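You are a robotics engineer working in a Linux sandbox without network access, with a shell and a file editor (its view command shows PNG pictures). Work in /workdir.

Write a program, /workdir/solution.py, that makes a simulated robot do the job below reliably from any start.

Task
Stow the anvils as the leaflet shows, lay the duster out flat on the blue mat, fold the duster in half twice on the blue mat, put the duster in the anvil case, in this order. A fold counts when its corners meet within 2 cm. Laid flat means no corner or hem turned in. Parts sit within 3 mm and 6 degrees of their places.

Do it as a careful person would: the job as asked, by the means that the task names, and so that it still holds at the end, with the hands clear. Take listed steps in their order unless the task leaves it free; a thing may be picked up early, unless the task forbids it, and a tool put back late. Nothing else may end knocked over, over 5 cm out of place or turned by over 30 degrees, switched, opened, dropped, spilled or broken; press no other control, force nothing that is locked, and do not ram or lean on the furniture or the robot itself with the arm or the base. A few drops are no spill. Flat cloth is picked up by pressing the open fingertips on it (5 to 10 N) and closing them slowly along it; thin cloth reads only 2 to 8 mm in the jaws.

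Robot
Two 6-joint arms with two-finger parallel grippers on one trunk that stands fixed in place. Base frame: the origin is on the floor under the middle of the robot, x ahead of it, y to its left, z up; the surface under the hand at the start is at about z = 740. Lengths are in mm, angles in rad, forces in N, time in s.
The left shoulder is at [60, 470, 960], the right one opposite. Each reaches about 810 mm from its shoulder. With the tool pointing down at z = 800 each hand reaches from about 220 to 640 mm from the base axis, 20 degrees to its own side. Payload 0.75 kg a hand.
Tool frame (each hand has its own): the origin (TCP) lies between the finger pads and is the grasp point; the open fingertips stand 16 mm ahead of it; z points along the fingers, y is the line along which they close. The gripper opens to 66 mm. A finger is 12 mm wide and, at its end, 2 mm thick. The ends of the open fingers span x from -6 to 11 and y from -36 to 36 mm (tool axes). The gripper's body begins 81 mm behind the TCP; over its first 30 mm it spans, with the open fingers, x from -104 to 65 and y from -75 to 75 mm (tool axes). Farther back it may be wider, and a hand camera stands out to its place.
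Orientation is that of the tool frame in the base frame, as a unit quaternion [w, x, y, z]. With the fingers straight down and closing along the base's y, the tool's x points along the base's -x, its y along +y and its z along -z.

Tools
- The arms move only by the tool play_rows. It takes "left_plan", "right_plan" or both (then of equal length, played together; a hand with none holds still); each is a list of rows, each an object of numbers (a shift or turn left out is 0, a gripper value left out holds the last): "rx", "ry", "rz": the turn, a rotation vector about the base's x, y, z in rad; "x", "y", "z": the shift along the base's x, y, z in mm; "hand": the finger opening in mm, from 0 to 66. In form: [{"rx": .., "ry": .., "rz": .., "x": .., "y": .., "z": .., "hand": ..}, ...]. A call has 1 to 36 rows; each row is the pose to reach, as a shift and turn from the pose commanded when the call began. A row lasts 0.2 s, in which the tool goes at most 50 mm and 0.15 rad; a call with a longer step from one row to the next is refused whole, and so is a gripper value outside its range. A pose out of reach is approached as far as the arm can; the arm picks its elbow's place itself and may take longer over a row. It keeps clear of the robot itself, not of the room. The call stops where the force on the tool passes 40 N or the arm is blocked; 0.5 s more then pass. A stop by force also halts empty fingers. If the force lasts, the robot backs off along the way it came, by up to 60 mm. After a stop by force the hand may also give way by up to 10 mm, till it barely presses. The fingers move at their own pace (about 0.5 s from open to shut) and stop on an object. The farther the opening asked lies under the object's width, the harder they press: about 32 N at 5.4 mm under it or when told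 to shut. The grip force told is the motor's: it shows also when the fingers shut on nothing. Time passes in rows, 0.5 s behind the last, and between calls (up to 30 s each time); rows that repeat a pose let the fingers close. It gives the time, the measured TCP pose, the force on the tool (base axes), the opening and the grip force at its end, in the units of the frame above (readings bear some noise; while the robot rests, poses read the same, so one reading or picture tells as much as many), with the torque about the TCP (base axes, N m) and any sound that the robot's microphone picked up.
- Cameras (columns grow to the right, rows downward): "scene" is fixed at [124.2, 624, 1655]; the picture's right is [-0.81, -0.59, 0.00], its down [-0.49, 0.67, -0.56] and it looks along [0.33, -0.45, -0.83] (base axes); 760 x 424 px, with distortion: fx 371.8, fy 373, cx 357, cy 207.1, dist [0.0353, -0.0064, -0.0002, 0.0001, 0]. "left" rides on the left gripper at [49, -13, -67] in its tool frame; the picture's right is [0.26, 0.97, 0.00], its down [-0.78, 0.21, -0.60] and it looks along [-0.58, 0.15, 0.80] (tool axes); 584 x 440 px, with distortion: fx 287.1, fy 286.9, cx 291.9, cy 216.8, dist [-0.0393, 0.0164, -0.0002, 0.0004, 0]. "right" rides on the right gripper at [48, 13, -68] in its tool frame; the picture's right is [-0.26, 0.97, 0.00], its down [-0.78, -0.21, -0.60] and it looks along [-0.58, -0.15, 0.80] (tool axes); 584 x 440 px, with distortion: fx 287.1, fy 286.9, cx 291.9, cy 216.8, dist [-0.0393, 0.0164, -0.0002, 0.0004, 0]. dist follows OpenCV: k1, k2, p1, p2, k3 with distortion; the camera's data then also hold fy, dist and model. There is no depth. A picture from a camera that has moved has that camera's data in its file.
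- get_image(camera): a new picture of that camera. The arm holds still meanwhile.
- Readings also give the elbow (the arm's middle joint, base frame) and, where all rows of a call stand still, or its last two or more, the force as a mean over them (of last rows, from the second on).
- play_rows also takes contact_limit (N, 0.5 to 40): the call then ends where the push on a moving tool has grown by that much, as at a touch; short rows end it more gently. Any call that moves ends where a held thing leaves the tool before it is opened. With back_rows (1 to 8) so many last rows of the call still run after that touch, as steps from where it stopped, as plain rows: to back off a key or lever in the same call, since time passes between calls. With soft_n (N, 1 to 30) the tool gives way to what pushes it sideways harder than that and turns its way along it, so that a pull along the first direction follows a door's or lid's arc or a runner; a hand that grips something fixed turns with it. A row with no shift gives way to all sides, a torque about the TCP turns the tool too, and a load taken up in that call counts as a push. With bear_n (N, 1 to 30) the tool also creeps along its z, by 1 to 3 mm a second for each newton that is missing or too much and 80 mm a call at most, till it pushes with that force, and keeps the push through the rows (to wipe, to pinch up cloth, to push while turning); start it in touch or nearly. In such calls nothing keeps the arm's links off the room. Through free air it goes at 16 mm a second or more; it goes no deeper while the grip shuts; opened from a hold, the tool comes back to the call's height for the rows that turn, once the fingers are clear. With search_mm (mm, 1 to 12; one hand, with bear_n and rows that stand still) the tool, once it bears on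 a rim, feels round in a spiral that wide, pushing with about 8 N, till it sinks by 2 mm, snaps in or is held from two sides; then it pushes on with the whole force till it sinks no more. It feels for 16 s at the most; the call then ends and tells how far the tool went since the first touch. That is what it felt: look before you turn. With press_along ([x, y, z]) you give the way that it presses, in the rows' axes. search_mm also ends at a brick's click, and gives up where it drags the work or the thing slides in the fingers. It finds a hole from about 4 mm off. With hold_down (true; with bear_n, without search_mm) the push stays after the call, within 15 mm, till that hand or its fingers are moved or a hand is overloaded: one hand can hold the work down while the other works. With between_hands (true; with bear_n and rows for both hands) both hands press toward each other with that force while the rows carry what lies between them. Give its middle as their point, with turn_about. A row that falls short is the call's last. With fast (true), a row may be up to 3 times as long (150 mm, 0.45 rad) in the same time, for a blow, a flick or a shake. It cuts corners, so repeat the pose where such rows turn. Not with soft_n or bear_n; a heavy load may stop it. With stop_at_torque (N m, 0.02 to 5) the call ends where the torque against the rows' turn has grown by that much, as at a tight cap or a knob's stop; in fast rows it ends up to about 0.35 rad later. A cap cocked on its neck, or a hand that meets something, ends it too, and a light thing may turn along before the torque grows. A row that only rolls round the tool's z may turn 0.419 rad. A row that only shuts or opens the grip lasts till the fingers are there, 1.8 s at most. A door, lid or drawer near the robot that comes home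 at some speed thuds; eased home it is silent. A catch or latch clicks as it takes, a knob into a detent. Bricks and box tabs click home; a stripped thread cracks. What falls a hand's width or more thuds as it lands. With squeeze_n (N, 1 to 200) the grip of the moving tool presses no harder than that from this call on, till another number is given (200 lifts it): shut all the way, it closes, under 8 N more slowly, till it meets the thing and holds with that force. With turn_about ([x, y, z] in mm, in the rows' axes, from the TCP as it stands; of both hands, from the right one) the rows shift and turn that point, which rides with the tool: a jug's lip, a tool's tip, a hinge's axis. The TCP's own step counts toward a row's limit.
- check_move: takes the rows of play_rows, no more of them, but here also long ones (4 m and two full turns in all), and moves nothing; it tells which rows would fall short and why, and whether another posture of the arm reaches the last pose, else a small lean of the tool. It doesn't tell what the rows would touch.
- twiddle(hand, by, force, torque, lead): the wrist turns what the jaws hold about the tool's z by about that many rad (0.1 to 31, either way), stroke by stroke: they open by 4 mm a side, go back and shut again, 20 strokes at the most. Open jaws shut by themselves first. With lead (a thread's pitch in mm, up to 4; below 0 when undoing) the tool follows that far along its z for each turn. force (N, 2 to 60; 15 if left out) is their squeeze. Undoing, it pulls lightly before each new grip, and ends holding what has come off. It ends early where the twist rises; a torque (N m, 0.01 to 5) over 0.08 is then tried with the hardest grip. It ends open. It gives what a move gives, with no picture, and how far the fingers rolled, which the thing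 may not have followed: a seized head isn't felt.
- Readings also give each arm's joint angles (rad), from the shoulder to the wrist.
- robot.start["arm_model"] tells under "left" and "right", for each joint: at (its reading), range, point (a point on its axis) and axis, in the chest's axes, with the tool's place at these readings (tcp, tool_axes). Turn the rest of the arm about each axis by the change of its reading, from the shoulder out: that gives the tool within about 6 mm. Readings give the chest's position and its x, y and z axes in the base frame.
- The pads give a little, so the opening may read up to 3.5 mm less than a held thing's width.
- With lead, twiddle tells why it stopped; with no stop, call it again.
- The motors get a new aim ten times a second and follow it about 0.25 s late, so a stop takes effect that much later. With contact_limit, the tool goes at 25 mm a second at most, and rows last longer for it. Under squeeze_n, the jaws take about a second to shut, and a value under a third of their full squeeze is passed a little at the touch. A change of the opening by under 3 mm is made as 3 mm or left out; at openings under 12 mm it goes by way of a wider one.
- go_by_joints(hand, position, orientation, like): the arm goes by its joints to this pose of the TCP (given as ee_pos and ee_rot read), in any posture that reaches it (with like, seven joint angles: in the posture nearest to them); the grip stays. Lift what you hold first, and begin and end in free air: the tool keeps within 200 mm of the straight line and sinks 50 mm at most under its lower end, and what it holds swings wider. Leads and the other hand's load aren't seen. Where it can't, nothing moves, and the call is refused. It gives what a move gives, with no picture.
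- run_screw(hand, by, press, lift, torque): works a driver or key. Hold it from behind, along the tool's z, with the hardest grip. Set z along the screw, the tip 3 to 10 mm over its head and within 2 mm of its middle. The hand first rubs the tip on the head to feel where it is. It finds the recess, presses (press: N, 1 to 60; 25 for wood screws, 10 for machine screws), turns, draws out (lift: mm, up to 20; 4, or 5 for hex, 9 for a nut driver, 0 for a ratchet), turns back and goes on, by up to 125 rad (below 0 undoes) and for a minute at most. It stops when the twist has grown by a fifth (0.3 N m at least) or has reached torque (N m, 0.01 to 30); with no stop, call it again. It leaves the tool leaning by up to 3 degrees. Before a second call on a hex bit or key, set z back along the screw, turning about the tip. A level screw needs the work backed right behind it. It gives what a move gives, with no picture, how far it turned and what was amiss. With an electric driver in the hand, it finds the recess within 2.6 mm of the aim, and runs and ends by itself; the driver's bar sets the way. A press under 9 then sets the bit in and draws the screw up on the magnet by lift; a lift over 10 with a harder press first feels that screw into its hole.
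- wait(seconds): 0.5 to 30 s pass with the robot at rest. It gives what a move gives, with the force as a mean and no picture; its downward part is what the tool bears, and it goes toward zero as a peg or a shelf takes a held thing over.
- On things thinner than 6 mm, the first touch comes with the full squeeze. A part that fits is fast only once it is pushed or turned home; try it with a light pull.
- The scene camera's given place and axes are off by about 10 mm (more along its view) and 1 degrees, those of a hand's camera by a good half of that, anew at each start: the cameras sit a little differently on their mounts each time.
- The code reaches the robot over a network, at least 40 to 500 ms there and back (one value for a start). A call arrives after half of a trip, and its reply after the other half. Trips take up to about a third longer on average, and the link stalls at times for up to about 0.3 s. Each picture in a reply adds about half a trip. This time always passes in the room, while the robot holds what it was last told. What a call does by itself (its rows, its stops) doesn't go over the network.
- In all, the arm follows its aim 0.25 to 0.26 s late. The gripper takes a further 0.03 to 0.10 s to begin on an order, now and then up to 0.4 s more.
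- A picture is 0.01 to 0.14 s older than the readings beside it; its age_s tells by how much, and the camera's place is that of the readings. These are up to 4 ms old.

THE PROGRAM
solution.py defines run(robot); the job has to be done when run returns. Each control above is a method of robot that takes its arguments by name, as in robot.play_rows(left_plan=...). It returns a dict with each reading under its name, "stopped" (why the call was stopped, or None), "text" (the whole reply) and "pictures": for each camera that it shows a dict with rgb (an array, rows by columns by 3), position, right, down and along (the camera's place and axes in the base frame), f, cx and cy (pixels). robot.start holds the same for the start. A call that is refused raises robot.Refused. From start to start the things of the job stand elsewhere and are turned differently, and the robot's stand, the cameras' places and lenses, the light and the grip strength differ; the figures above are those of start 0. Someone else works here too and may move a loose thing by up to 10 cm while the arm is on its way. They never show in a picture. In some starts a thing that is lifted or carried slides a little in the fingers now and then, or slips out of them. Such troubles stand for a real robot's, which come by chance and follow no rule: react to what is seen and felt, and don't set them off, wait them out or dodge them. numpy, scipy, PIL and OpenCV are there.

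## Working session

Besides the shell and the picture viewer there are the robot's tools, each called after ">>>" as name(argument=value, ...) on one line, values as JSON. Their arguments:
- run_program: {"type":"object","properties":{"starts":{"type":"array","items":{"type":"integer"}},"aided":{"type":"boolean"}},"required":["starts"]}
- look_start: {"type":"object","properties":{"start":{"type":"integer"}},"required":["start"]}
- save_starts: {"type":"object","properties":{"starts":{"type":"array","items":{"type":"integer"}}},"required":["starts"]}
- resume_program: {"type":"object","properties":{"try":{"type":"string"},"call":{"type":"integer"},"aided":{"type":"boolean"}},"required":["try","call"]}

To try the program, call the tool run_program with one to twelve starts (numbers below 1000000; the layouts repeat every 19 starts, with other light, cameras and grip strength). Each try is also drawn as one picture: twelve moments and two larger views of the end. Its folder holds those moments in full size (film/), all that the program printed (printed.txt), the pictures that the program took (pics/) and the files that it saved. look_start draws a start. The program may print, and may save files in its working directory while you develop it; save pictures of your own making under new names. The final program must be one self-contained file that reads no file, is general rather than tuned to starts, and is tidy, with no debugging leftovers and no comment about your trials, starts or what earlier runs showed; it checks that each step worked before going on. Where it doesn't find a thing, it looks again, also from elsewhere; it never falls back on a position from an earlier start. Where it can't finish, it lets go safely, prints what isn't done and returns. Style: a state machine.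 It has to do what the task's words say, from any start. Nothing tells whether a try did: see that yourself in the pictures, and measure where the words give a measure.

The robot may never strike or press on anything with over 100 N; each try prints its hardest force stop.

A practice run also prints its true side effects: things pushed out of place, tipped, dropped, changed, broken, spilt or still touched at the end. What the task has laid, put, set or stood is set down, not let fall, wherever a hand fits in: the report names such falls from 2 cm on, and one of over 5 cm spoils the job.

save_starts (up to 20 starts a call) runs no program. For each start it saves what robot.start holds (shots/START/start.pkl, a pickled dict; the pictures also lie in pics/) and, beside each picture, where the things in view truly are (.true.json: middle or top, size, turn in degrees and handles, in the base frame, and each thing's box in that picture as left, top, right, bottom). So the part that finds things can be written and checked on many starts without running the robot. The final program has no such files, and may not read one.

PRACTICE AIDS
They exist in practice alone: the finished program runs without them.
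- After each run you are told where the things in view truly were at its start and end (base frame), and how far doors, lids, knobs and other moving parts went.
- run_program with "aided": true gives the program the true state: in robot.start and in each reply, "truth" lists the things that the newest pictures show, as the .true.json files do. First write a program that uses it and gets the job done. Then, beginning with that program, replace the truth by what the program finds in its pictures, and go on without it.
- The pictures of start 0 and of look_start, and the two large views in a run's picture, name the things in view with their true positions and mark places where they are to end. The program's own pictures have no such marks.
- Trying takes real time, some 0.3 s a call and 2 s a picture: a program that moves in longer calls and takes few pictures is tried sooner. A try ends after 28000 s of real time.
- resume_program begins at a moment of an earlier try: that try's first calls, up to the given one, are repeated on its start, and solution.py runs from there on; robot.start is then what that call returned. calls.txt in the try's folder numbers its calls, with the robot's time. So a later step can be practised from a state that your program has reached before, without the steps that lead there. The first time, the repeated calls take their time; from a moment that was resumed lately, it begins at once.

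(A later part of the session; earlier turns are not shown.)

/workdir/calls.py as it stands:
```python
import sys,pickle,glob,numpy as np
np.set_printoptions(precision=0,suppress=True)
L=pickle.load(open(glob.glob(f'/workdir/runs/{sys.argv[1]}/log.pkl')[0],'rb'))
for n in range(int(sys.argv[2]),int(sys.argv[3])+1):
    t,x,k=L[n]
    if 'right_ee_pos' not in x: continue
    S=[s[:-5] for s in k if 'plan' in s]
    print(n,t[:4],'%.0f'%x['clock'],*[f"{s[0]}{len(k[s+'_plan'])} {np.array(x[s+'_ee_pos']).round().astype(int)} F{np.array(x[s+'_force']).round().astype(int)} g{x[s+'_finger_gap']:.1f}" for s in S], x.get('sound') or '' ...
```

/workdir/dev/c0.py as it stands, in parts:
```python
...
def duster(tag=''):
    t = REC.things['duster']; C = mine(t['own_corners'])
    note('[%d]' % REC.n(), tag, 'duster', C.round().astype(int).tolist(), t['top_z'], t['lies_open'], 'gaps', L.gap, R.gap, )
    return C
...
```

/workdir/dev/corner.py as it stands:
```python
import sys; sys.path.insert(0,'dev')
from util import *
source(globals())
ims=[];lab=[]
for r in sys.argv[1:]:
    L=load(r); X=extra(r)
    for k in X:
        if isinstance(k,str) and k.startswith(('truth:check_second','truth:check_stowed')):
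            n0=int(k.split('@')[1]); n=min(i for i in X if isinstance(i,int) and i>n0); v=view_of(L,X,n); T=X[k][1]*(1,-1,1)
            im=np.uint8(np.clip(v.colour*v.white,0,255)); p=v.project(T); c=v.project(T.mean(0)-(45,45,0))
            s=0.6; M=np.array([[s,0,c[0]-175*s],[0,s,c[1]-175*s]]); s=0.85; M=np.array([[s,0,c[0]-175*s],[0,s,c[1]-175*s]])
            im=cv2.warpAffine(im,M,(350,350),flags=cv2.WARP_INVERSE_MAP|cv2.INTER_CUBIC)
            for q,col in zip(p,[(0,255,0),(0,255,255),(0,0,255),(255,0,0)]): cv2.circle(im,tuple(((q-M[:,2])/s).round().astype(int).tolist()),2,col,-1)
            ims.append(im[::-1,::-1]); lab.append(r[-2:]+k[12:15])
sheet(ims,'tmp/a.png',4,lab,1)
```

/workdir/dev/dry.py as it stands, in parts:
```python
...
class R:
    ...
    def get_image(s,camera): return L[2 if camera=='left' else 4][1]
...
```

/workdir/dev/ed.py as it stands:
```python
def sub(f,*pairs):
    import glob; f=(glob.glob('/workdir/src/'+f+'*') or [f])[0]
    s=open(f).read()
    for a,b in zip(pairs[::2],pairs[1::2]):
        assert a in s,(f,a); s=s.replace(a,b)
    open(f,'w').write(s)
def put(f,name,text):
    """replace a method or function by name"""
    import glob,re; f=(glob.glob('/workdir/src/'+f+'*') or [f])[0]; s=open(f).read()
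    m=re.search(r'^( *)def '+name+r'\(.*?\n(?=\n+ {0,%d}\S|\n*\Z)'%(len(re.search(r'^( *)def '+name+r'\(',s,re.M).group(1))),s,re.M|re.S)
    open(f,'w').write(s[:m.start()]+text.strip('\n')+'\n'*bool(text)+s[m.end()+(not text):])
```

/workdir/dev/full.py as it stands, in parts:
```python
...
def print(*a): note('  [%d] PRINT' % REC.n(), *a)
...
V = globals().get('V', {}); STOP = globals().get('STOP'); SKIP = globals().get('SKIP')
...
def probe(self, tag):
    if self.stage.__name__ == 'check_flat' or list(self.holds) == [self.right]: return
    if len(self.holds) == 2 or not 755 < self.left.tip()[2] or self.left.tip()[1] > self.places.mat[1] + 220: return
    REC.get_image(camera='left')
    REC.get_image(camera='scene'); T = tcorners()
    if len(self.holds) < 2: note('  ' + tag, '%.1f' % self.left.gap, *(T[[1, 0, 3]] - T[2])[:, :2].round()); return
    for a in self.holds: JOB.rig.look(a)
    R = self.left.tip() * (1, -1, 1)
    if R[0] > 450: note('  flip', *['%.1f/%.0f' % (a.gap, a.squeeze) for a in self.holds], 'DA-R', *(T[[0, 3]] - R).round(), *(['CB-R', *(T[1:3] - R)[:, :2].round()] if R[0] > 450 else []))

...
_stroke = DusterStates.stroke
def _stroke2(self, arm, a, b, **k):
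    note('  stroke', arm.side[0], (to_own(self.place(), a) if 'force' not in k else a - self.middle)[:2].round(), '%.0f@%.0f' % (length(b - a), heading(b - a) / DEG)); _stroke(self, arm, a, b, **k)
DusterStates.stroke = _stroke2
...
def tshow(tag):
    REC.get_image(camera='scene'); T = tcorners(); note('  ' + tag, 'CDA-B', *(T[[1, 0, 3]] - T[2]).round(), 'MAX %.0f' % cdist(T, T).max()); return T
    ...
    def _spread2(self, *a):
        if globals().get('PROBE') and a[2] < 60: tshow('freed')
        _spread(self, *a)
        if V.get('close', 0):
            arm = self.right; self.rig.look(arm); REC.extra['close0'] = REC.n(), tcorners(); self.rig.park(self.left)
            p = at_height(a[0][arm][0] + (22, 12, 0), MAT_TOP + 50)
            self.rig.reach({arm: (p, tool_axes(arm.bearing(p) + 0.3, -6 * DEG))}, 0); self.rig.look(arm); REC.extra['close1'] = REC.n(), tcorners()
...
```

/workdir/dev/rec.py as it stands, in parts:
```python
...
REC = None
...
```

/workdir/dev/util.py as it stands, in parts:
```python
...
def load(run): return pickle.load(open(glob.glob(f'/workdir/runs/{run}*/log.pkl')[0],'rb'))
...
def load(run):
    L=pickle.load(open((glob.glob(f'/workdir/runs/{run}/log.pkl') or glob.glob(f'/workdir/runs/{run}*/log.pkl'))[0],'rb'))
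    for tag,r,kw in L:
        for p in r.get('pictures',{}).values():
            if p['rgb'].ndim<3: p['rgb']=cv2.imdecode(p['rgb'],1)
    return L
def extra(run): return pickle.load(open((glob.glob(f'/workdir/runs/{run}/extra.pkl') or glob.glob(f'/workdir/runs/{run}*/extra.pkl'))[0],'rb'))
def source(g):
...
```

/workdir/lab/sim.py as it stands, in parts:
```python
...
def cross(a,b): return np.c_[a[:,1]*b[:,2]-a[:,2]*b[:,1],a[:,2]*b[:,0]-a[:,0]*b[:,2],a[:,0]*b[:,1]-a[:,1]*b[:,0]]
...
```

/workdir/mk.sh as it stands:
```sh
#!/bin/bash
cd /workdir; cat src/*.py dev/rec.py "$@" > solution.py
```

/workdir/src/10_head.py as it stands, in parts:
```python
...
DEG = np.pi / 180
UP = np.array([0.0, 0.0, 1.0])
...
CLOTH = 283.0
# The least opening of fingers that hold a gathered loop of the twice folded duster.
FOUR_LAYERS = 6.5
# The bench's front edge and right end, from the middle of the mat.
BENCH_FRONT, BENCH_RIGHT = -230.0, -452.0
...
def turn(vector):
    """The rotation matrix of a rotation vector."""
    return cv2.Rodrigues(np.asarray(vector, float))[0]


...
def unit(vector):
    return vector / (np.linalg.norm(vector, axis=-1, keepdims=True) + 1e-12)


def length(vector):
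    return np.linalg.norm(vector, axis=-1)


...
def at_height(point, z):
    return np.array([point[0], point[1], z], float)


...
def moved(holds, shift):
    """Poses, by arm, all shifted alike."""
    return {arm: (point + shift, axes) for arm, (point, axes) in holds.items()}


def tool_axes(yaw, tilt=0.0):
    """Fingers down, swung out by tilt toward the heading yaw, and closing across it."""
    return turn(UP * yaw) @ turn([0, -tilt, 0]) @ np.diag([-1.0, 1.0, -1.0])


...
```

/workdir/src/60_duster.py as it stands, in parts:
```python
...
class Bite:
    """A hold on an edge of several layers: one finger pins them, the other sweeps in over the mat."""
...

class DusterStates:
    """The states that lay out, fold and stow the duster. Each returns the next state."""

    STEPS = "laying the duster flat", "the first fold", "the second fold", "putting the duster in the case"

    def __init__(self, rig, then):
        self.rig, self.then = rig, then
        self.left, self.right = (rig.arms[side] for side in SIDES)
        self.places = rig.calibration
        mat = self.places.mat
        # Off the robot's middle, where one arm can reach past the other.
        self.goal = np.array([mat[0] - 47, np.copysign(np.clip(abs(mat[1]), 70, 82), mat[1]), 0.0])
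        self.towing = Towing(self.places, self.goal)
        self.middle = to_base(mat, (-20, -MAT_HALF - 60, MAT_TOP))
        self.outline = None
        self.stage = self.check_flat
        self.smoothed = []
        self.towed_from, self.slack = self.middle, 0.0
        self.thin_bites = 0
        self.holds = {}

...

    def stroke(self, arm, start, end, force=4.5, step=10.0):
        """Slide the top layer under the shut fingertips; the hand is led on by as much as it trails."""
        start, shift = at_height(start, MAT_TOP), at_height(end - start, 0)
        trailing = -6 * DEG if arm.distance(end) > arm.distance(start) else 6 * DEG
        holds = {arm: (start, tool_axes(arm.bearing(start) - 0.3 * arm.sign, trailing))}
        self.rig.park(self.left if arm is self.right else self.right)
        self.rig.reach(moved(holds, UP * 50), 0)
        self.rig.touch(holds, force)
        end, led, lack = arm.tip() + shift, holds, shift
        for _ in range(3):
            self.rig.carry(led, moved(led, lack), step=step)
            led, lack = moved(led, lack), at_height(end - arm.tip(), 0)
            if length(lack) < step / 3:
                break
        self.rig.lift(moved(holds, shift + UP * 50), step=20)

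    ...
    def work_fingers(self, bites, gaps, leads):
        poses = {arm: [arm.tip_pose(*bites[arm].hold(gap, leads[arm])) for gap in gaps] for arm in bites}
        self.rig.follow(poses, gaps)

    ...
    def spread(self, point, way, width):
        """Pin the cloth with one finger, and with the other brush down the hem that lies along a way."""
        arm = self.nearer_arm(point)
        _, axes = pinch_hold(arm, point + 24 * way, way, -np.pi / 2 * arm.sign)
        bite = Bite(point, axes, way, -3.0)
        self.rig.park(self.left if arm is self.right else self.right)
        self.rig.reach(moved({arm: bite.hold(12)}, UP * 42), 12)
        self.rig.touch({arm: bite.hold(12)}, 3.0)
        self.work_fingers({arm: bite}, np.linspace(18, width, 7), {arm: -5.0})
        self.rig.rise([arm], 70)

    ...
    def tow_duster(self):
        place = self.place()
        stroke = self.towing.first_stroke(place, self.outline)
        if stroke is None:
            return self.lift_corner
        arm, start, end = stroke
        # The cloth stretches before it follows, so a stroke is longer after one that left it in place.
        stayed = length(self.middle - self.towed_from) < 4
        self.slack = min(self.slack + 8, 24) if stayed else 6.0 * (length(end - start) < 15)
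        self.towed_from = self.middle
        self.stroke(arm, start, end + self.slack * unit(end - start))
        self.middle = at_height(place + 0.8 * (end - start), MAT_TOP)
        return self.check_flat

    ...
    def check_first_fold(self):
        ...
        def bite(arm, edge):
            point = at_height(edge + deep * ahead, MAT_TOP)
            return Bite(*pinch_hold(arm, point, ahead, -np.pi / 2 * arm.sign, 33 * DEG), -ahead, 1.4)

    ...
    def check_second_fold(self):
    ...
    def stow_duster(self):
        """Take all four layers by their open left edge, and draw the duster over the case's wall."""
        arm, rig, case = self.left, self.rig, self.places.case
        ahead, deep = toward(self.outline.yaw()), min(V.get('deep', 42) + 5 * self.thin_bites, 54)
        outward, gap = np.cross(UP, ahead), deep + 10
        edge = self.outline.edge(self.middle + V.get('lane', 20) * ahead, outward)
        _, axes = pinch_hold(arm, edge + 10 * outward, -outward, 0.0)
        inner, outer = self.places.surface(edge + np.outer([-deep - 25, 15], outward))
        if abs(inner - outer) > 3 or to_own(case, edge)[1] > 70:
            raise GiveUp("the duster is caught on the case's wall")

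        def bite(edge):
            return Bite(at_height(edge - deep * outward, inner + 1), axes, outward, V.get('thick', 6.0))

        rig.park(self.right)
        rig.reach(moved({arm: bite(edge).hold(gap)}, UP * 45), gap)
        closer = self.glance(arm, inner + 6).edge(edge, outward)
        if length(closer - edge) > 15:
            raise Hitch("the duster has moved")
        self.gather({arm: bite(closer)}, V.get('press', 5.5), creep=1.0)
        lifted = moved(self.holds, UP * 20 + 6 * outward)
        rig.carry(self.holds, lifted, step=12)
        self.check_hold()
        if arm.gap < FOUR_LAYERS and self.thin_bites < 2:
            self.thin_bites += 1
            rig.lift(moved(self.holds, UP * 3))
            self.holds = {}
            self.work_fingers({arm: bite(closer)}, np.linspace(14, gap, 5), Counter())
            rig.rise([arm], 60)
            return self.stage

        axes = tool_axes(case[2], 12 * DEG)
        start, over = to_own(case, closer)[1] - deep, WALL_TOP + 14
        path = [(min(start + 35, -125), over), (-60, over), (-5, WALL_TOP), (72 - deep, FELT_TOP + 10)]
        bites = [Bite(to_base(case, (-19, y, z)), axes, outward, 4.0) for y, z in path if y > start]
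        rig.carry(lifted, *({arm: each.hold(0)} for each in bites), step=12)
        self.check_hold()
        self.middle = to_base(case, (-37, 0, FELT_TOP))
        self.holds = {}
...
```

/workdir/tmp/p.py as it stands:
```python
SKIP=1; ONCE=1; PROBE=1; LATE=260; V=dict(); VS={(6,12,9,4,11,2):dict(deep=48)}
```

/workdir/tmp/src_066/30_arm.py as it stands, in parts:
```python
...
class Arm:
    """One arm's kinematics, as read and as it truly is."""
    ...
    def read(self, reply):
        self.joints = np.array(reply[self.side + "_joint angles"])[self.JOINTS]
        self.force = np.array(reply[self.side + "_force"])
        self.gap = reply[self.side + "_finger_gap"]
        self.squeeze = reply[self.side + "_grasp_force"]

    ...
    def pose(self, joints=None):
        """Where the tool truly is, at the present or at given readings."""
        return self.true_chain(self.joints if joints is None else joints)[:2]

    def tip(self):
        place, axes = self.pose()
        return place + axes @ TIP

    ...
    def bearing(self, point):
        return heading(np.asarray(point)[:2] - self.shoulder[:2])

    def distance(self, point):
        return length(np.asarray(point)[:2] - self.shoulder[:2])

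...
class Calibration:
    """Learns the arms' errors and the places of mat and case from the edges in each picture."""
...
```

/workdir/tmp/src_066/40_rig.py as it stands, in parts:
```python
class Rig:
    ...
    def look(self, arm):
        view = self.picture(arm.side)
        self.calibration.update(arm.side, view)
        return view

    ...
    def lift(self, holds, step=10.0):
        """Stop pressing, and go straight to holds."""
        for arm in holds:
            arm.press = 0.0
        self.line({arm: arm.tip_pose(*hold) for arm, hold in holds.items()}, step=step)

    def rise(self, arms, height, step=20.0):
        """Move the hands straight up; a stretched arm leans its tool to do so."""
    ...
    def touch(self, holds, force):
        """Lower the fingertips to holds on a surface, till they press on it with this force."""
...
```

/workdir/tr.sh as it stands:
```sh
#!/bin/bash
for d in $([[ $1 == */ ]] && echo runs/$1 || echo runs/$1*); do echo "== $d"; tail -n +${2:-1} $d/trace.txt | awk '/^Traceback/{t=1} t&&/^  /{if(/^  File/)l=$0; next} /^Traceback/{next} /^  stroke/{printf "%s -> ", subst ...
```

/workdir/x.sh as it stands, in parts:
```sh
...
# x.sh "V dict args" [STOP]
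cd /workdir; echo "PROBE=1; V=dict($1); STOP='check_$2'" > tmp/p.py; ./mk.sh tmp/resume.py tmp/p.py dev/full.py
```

```bash
cd /workdir && python dev/bite.py 065_start38 065_start4[0127] 065_start48; sed -n '/def stow_duster/,/self.gather/p' tmp/src_065/60_duster.py | grep -E "V.get|gather"; cat > tmp/f.py <<'E'
import sys,re; sys.path.insert(0,'dev')
from util import *
source(globals())
for d in sorted(glob.glob('runs/06[67]*')):
    t=open(d+'/trace.txt').read(); m=re.search(r'^(\d+) second_fold.*?\] +\S+ (\[.*\]) ',t,re.M); f=re.search(r'^(\d+) first_fold',t,re.M)
    if not m: continue
    L=pickle.load(open(d+'/log.pkl','rb')); n=int(m.group(1)); n0=int(f.group(1)); X=extra(d[5:])
    w=[i for i in range(n0,n) if L[i][0]=='wait'][0]; u=[i for i in range(w,n) if L[i][2].get('right_plan',[{}])[0].get('hand')==16][0]
    p=max(i for i in range(w,u) if L[i][0]=='play_rows')
    j=max(a for a in X if isinstance(a,int) and a<w); c=Calibration(L[0][1]); c.state[:]=X[j]['state']; out=[]
    T0=X['truth:check_first_fold@%d'%n0][1]*(1,-1,1); T=X['truth:check_second_fold@%d'%n][1]*(1,-1,1)
    for a in c.arms.values():
        a.read(L[j+1][1]); t0=a.tip(); a.read(L[w][1]); t1=a.tip(); g=a.gap; s=a.squeeze; a.read(L[p][1]); t2=a.tip(); A=a.pose()[1]
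        out.append('%s g%.1f/%2.0f in%2.0f at%s go%s lean%2.0f'%(a.side[0],g,s,t1[0]-t0[0],(t1-T0[3])[:2].round().astype(int),(t2-t1).round().astype(int),abs(A[2,1])/DEG))
    print(d[-2:],'y%4.0f'%T0[3][1],*out,'B',(T[2]-T0[2])[:2].round().astype(int),'DA',*((T[[0,3]]-T[2])[:,:2].round().astype(int)))
E
python tmp/f.py | sed -E 's/\[ +/[/g; s/  +/ /g'
```

```text
065 38 tilt 7 sq 9 50: +0 5/2 F+3,8 | 46: -2 5/1 F+13,8 | 36: -3 4/1 F+2,6 | 30: -5 5/1 F-6,0 | 20: -1 4/1 F-8,2 | 14: -4 5/2 F-1,2 |  7: -2 4/2 F+10,8
065 40 tilt 19 sq 16 50: +0 4/-0 F-9,8 | 46: +0 4/0 F+15,8 | 36: -2 3/-0 F-2,10 | 29: +1 3/-0 F-10,2 | 20: -9 10/6 F-15,-6 | 11: -3 9/6 F+3,0 |  6: -6 13/12 F+12,3
065 41 tilt 5 sq 26 50: +0 4/0 F-4,8 | 46: -0 5/1 F+14,7 | 36: -1 4/1 F+13,10 | 31: -5 5/1 F-10,1 | 22: +1 5/2 F-6,4 | 13: -0 4/1 F+0,2 |  9: -6 4/2 F+6,8
065 42 tilt 19 sq 23 50: +0 4/0 F+4,7 | 46: -2 3/-1 F+8,7 | 36: -3 3/-0 F+12,7 | 28: -3 3/-0 F-11,0 | 21: -3 4/0 F-10,1 | 13: -1 4/1 F-5,1 |  6: -3 3/2 F+15,8
065 47 tilt 20 sq 20 50: +0 4/0 F+7,7 | 46: -4 5/1 F+8,6 | 38: -4 4/1 F-5,2 | 29: -3 4/0 F-12,-2 | 21: -3 5/1 F-12,-2 | 12: -3 4/1 F-7,-0 |  8: -5 3/1 F+14,8
065 48 tilt 24 sq 18 50: +0 5/1 F-6,6 | 47: +2 5/1 F+14,9 | 36: +1 4/0 F+8,9 | 30: -3 5/1 F-8,1 | 22: +1 4/0 F-6,4 | 12: +2 3/1 F+4,3 |  7:-15 13/11 F+12,3
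        ahead, deep, gap = toward(self.outline.yaw()), V.get('deep', 40), V.get('wide', 50)
        edge = self.outline.edge(self.middle + V.get('lane', 4) * ahead, outward)
            return Bite(at_height(edge - deep * outward, inner + 1), axes, outward, V.get('thick', 4.0))
        self.gather({arm: bite(closer)}, V.get('press', 3.8), creep=V.get('creep', 1.0))
57 y 124 l g9.4/28 in20 at[37 -22] go[203 3 10] lean 0 r g7.9/26 in23 at[43 -111] go[201 3 12] lean 9 B [-1 0] DA [5 0] [-1 9]
58 y 62 l g4.3/11 in18 at[34 -22] go[211 0 10] lean 0 r g8.1/21 in17 at[39 -113] go[210 1 11] lean 0 B [0 0] DA [-1 -5] [-9 0]
59 y 62 l g7.8/24 in20 at[36 -21] go[209 -1 10] lean 0 r g3.2/33 in20 at[41 -110] go[210 -4 12] lean 0 B [-1 0] DA [3 -1] [0 -3]
60 y 124 l g8.9/16 in18 at[36 -23] go[204 3 12] lean 0 r g9.1/22 in21 at[41 -113] go[205 4 15] lean 7 B [0 0] DA [-5 -2] [-12 6]
62 y -23 l g8.8/27 in22 at[36 -23] go[210 -6 11] lean13 r g10.1/26 in19 at[40 -112] go[212 -7 13] lean 0 B [0 1] DA [4 -5] [0 -12]
67 y 62 l g2.9/33 in18 at[36 -24] go[212 2 11] lean 0 r g3.2/ 5 in17 at[38 -111] go[211 -1 9] lean 0 B [0 0] DA [3 3] [-3 2]
70 y 15 l g2.1/10 in19 at[34 -8] go[213 4 13] lean 2 r g6.6/20 in20 at[44 -100] go[212 7 12] lean 0 B [0 -1] DA [-11 22] [-2 -5]
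71 y -21 l g9.4/24 in20 at[36 -24] go[210 -4 9] lean11 r g7.6/17 in18 at[41 -115] go[210 -3 11] lean 0 B [0 0] DA [10 -11] [8 -8]
72 y 62 l g8.7/33 in20 at[35 -23] go[210 -4 11] lean 0 r g6.0/22 in20 at[38 -113] go[212 -5 13] lean 0 B [0 -1] DA [0 -3] [-5 1]
74 y 58 l g3.5/13 in18 at[34 -21] go[211 3 12] lean 0 r g3.2/33 in18 at[39 -110] go[212 2 11] lean 0 B [0 0] DA [4 2] [2 -2]
78 y 58 l g4.4/29 in21 at[34 -21] go[210 0 10] lean 0 r g3.9/ 8 in21 at[43 -108] go[210 -1 14] lean 0 B [-1 1] DA [-1 2] [-4 7]
81 y 7 l g4.5/ 7 in21 at[36 -21] go[209 -8 12] lean 8 r g3.4/27 in19 at[42 -111] go[212 -8 11] lean 0 B [0 -1] DA [34 -12] [13 0]
82 y -1 l g8.0/23 in19 at[34 -18] go[211 -6 12] lean 8 r g10.0/22 in20 at[41 -111] go[212 -4 12] lean 0 B [-1 0] DA [7 -3] [-2 -1]
83 y 57 l g9.5/22 in19 at[36 -23] go[209 0 11] lean 0 r g8.8/22 in19 at[40 -113] go[212 0 12] lean 0 B [0 0] DA [-3 -4] [-9 4]
84 y 4 l g3.4/12 in20 at[36 -24] go[211 0 11] lean 9 r g8.5/22 in19 at[43 -113] go[212 0 13] lean 0 B [2 0] DA [15 -12] [-3 0]
85 y 56 l g3.9/30 in25 at[43 -20] go[204 -1 9] lean 1 r g4.2/ 6 in28 at[48 -110] go[204 1 9] lean 1 B [0 -2] DA [21 -13] [7 -11]
87 y 108 l g4.2/10 in21 at[35 -6] go[203 2 10] lean 0 r g8.8/25 in23 at[46 -94] go[205 0 10] lean 7 B [0 -1] DA [-3 -4] [-12 -6]
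88 y -1 l g4.1/10 in17 at[34 -21] go[215 -2 14] lean10 r g3.1/33 in20 at[44 -111] go[212 -2 12] lean 0 B [2 -1] DA [12 -10] [21 -7]
89 y 27 l g6.2/20 in18 at[36 -21] go[209 0 9] lean 4 r g4.2/ 8 in18 at[41 -111] go[212 1 11] lean 0 B [1 -1] DA [6 2] [-2 6]
92 y 57 l g6.0/20 in18 at[35 -23] go[209 5 9] lean 0 r g7.3/25 in19 at[39 -112] go[210 6 14] lean 0 B [1 -1] DA [-5 4] [-9 3]
```

```bash
cd /workdir && sed -i "s/k.startswith(('truth:check_second','truth:check_stowed'))/k.startswith(tuple('truth:check_'+x for x in os.environ.get('K','sec,sto').split(',')))/" dev/corner.py; K=sec python dev/corner.py 067_start{81,84,85,88,87,82,89,92}; python calls.py 067_start81 76 100 | cut -c1-130
```

```text
77 play 169 r26 [ 326 -113  808] F[ 7  6 -4] g43.0 
78 play 174 l18 [321  -2 808] F[-4  7  4] g43.6 
81 play 176 r7 [ 329 -114  766] F[-3 -4  6] g43.0 l7 [321  -1 766] F[-5  9  5] g43.4 
82 play 177 r1 [ 329 -114  765] F[-5 -4  7] g42.8 l1 [322  -2 766] F[-4  6  8] g43.4 
83 play 179 r1 [ 334 -112  764] F[-7 -5  7] g39.5 l1 [325  -4 766] F[-7  7  8] g39.1 
84 play 180 r2 [ 338 -112  765] F[-6 -6 10] g31.5 l2 [331  -4 765] F[-6  6  9] g30.2 
85 play 181 r2 [ 342 -112  765] F[-2 -2  5] g21.4 l2 [335  -4 766] F[-7  8  8] g21.4 
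86 play 183 r2 [ 345 -113  765] F[2 2 7] g14.2 l2 [341  -5 765] F[-2  0  7] g13.3 
87 play 184 r2 [ 347 -112  765] F[-6 -5  9] g3.4 l2 [341  -5 766] F[-8  8  9] g4.5 
88 wait 186 
89 play 188 r6 [ 372 -113  797] F[-1  0 -6] g3.0 l6 [364  -9 798] F[-2  0 -6] g3.6 
90 play 192 r21 [ 558 -116  778] F[-14  -6   4] g3.0 l21 [549  -8 780] F[12 -9 -3] g3.6 
91 play 194 r3 [ 556 -118  774] F[13  7 -4] g3.0 l3 [549  -8 778] F[ 9 -7 -1] g3.6 
92 play 195 r3 [ 558 -120  778] F[ 4  2 -6] g3.0 l3 [548 -10 778] F[-6  5  4] g3.6 
93 play 197 r4 [ 578 -122  779] F[-15  -7   4] g39.6 l4 [568  -8 775] F[ 3 -3  4] g40.0 
94 play 198 r5 [ 579 -122  826] F[ 3  2 -5] g39.6 l5 [567  -5 821] F[13 -9 -7] g40.0 
95 play 202 l17 [ 322  295 1047] F[ 8 -5  2] g66.0 
96 play 204 r6 [537 -31 804] F[14 10 -4] g11.6 
97 play 206 r7 [538 -30 767] F[-8 -6  6] g11.6 
98 play 208 r7 [566 -33 769] F[-15 -11   8] g60.5 
99 play 210 r6 [568 -37 838] F[ 3  3 -6] g60.1 
100 play 214 r15 [ 322 -298 1045] F[8 4 2] g66.0 
```

View /workdir/tmp/a.png

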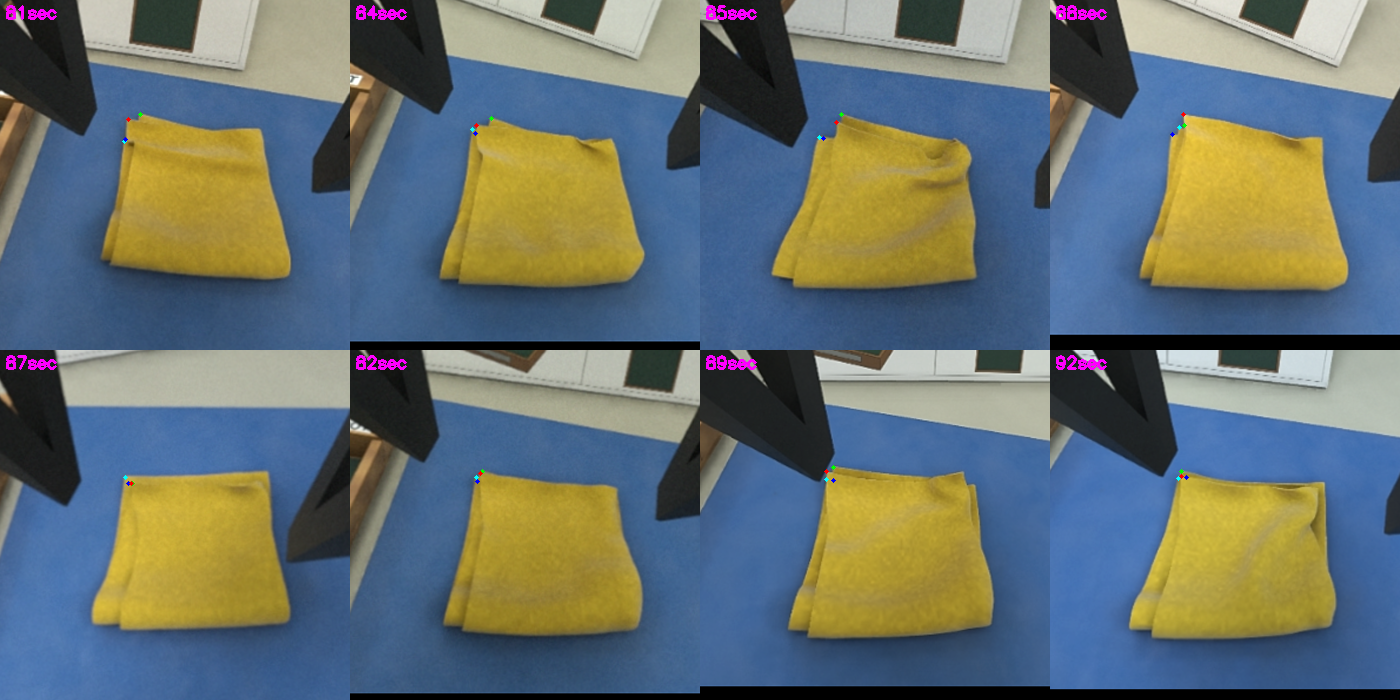

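```bash
cd /workdir && for s in 80 94 82 87; do ./tr.sh 067_start$s/ 1 110 | grep flat | sed -E 's/ -> [0-9]+ flat//' ; echo; done
```

```text
9 flat [385 346] 66.1 [494 -343] -9 t0 
r [-133 132] 60@73 [404 360] 75.1 [470 -312] -24 t0 
r [-36 122] 100@68 [404 394] 76.7 [497 -243] -28 t0 
l [-122 121] 100@81 [399 394] 76.7 [475 -156] -40 t0 
l [-121 121] 60@147 [400 396] 76.8 [476 -155] -40 t0 
l [-121 122] 68@147 [400 395] 76.8 [461 -119] -29 t0 
l [-121 122] 30@79 [400 396] 76.8 [456 -97] -33 t0 
l [-122 122] 16@148 [400 395] 76.7 [452 -90] -30 t0 
r [121 -73] 80@-30 [398 395] 76.5 [502 -138] -20 t0 
l [-122 122] 140@154 [399 394] 76.2 [428 -55] -5 t0 
l [-122 121] 20@175 [398 395] 76.3 [420 -47] -2 t0 

9 flat [402 345] 71.7 [453 -321] -27 t0 
r [-121 122] 30@100 [403 364] 75.7 [442 -307] -28 t0 
r [0 121] 100@69 [398 388] 75.1 [485 -246] -23 t12 
r [-114 123] 30@113 -> 38 smooth_duster check_flat
44 flat [399 396] 76.8 [481 -227] -24 t1 
l [-73 122] 90@61 [399 396] 76.6 [487 -151] -40 t1 
l [-122 121] 110@147 [398 395] 76.4 [451 -77] -23 t1 
l [-122 121] 30@164 [398 396] 76.4 [446 -70] -21 t1 
l [-121 122] 30@166 [399 399] 76.4 [438 -63] -17 t1 
r [121 -122] 60@-17 [399 397] 76.3 [464 -83] -10 t1 
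r [121 -122] 20@-46 [398 398] 76.2 [478 -102] -10 t0 
l [-121 122] 70@170 [396 396] 75.9 [478 -101] -10 t1 

9 flat [401 387] 77.3 [516 -410] -22 t0 
r [-36 122] 80@69 [398 393] 76.2 [536 -333] -25 t0 
r [-122 122] 110@89 [398 396] 76.5 [515 -233] -33 t0 
l [-121 121] 190@153 [397 397] 76.3 [507 -218] -29 t0 
l [-122 122] 170@157 [397 395] 76.2 [491 -191] -23 t0 
l [-122 122] 130@157 [398 396] 76.3 [416 -108] -3 t2 
84 flat [403 393] 76.6 [452 -69] -1 t2 
r [-121 -122] 20@-137 [403 392] 76.3 [450 -70] -1 t5 
r [-121 -122] 18@-149 [402 392] 75.9 [444 -75] -1 t6 

9 flat [399 354] 67.7 [435 -290] -11 t0 
r [-132 132] 30@110 [397 365] 74.4 [415 -272] -11 t0 
r [-36 122] 16@71 [397 381] 76.3 [416 -263] -16 t0 
r [36 121] 40@75 [398 391] 75.9 [435 -235] -7 t7 
r [-36 122] 30@82 [400 393] 76.3 [437 -210] -12 t0 
l [-0 122] 130@85 [399 393] 76.3 [446 -87] -11 t0 
l [0 121] 16@79 [398 394] 76.2 [448 -75] -11 t0 
l [122 122] 110@79 [401 392] 75.7 [505 0] 3 t2 
l [-121 121] 100@130 [400 395] 76.6 [467 38] 1 t0 
l [-121 122] 40@122 [398 395] 76.3 [440 67] -1 t0 
```

```bash
cd /workdir && cat > tmp/f.py <<'E'
import sys,re; sys.path.insert(0,'dev')
from util import *
source(globals())
for d in ['runs/067_start%d'%s for s in(80,94,82,87)]:
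    t=open(d+'/trace.txt').read(); L=pickle.load(open(d+'/log.pkl','rb')); X=extra(d[5:]); c=Calibration(L[0][1]); last=None
    for m in re.finditer(r'(?:stroke (\w) .*?(\d+)@(-?\d+)\n)?(\d+) flat \[.*?\] \S+ \[(.*?)\]',t):
        mid=np.array(m.group(5).split(),float); n=int(m.group(4))
        if m.group(1)=='l' and int(m.group(3))>120 and int(m.group(2))>50:
            j=max(a for a in X if isinstance(a,int) and a<n); c.state[:]=X[j]['state']; a=c.arms['left']; out=[]
            for i in range(j+1,n+1):
                a.read(L[i][1]); p,A=a.pose(); z=min((p+A@(x,0,16))[2] for x in(-2,10))-742
                if z<20: out.append('%s z%.1f F%d'%(a.tip()[:2].round().astype(int),z,a.force[2])); tl=np.arccos(-A[2,2])/DEG
            print(d[-2:],m.group(2),'got %.0f'%length(mid-last),'tilt %.0f'%tl,*out)
        last=mid
E
python tmp/f.py| sed -E 's/\[ +/[/g; s/  +/ /g'
```

```text
80 60 got 1 tilt 6 [458 15] z2.2 F8 [411 47] z0.6 F-3 [409 48] z0.9 F-4
80 68 got 39 tilt 7 [458 14] z2.3 F6 [458 14] z2.0 F9 [406 52] z2.2 F-2 [402 53] z2.0 F-3
80 140 got 111 tilt 6 [429 17] z2.1 F7 [310 77] z2.5 F-2 [303 80] z2.1 F-2
94 110 got 82 tilt 6 [469 16] z3.2 F3 [469 16] z2.8 F7 [383 79] z2.5 F0 [381 80] z2.8 F0 [379 78] z2.8 F2
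94 70 got 1 tilt 6 [376 38] z3.0 F10 [319 52] z1.1 F-2 [304 52] z1.3 F-4
82 190 got 17 tilt 6 [480 -67] z2.2 F8 [313 21] z-0.5 F-3
82 170 got 31 tilt 6 [458 -53] z1.0 F8 [306 13] z0.4 F-3 [301 16] z-0.9 F-3
82 130 got 112 tilt 6 [426 -35] z3.1 F3 [426 -36] z1.1 F6 [427 -36] z1.2 F9 [316 19] z1.1 F1 [313 17] z1.6 F1 [291 7] z1.2 F3
87 100 got 54 tilt 6 [374 113] z3.0 F7 [311 187] z0.8 F-4
```

```bash
cd /workdir && cat > tmp/e.py <<'E'
import sys; sys.path.insert(0,'dev')
from ed import *
sub('60','''

class DusterStates:''','''

class Sweep(Bite):
    """A bite for which the wrist stays in place, so that the arm's friction doesn't change its press."""

    def __init__(self, point, axes, outward, thickness, span):
        super().__init__(point, axes, outward, thickness)
        tip, self.axes = super().hold(span)
        self.wrist, self.span = tip - Arm.HAND * self.axes[:, 2], span

    def hold(self, gap, lead=0.0):
        angle = ((self.span - max(gap, 5)) / 2 + lead) / Arm.HAND
        axes = turn(angle * unit(np.cross(self.outward, self.axes[:, 2]))) @ self.axes
        return self.wrist + Arm.HAND * axes[:, 2], axes


class DusterStates:''',
"def stroke(self, arm, start, end, force=4.5, step=10.0):","def stroke(self, arm, start, end, force=4.5, step=10.0):",
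"""        trailing = -6 * DEG if arm.distance(end) > arm.distance(start) else 6 * DEG
        holds = {arm: (start, tool_axes(arm.bearing(start) - 0.3 * arm.sign, trailing))}""",
"""        homeward = (arm.distance(start) - arm.distance(end)) / length(shift)
        holds = {arm: (start, tool_axes(arm.bearing(start) - 0.3 * arm.sign, np.sign(homeward) * 6 * DEG))}""",
"        self.rig.touch(holds, force)\n        end, led","        # An arm that draws back loses some of its press to its joints' friction.\n        self.rig.touch(holds, force + 3.5 * max(homeward, 0))\n        end, led",
"self.stroke(arm, start, end + self.slack * unit(end - start))","self.stroke(arm, start, end + self.slack * unit(end - start), 4.5 + 2 * stayed)",
"bite = Bite(point, axes, way, -3.0)","bite = Bite(point, axes, way, V.get('brush', 0.5))",
"        self.thin_bites = 0\n","",
"min(V.get('deep', 42) + 5 * self.thin_bites, 54)","V.get('deep', 40)",
"            return Bite(at_height(edge - deep * outward, inner + 1), axes, outward, V.get('thick', 6.0))",
"""            if V.get('old', 0):
                return Bite(at_height(edge - deep * outward, inner + 1), axes, outward, 5.0)
            return Sweep(at_height(edge - deep * outward, inner + 1), axes, outward, V.get('thick', 5.0), gap)""",
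"""        lifted = moved(self.holds, UP * 20 + 6 * outward)
""","""        lifted = moved(self.holds, UP * 40)
""",
"""        if arm.gap < FOUR_LAYERS and self.thin_bites < 2:
            self.thin_bites += 1
            rig.lift(moved(self.holds, UP * 3))
            self.holds = {}
            self.work_fingers({arm: bite(closer)}, np.linspace(14, gap, 5), Counter())
            rig.rise([arm], 60)
            return self.stage
""","")
sub('10',"# The least opening of fingers that hold a gathered loop of the twice folded duster.\nFOUR_LAYERS = 6.5\n","")
sub('dev/full.py',"if globals().get('PROBE') and a[2] < 60: tshow('freed')","if globals().get('PROBE'): tshow('freed')",
"not 755 < self.left.tip()[2]","not 765 < self.left.tip()[2]","return\n    REC.get_image(camera='left')","return\n    JOB.rig.look(self.left)",
"'%.1f' % self.left.gap,","'%.1f/%.0f' % (self.left.gap, self.left.squeeze),",
"def _stroke2(self, arm, a, b, **k):","def _stroke2(self, arm, a, b, *f, **k):","_stroke(self, arm, a, b, **k)","_stroke(self, arm, a, b, *f, **k)")
E
python tmp/e.py; python dev/mock.py | grep stow; python - <<'E'
import sys; sys.path.insert(0,'/workdir/dev')
from util import *
source(globals())
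b=Sweep(np.array([0,0,0.]),tool_axes(0,25*DEG),np.array([0,1.,0]),5,50)
for g,l in((50,0),(34,0),(18,0),(0,0),(34,5)):
    p,A=b.hold(g,l); print(g,l,p-A[:,1]*g/2,p+A[:,1]*g/2)
E
echo "SKIP=1; ONCE=1; PROBE=1; LATE=260; V=dict(); VS={(12,10,3,16):dict(old=1)}" > tmp/p.py; ./mk.sh tmp/p.py dev/full.py
```

```text
-125 stow_duster {'jump': -7, 'plat': 114, 'case': 11, 'anvil': 20, 'rise': -13, 'elbow': 43, 'wrist': 30, 'leaf': 100, 'room': 243}
-75 stow_duster {'jump': -6, 'plat': 113, 'case': 11, 'anvil': 20, 'rise': -13, 'elbow': 39, 'wrist': 29, 'leaf': 100, 'room': 267}
-25 stow_duster {'jump': -9, 'plat': 112, 'case': 11, 'anvil': 20, 'rise': -13, 'elbow': 37, 'wrist': 28, 'leaf': 100, 'room': 296}
25 stow_duster {'jump': -13, 'plat': 116, 'case': 11, 'anvil': 20, 'rise': -13, 'elbow': 42, 'wrist': 29, 'leaf': 96, 'room': 350}
50 0 [0.  0.2 5. ] [ 0. 50.  0.]
34 0 [-0.6  0.3  5.5] [-0.1 34.   1. ]
18 0 [-1.1  0.4  5.8] [-0.6 18.1  2.8]
0 0 [-1.4  2.9  5.4] [-1.4  2.9  5.4]
34 5 [-1.1 -4.6  6.5] [-0.2 29.   1.3]
```

```bash
cd /workdir && cat > tmp/e.py <<'E'
import sys; sys.path.insert(0,'dev')
from ed import *
sub('60',"return self.wrist + Arm.HAND * axes[:, 2], axes","return self.wrist + Arm.HAND * axes[:, 2] - UP * 22 * angle, axes")
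E
python tmp/e.py; python dev/mock.py | grep -c stow; ./mk.sh tmp/p.py dev/full.py
```

```text
4
```

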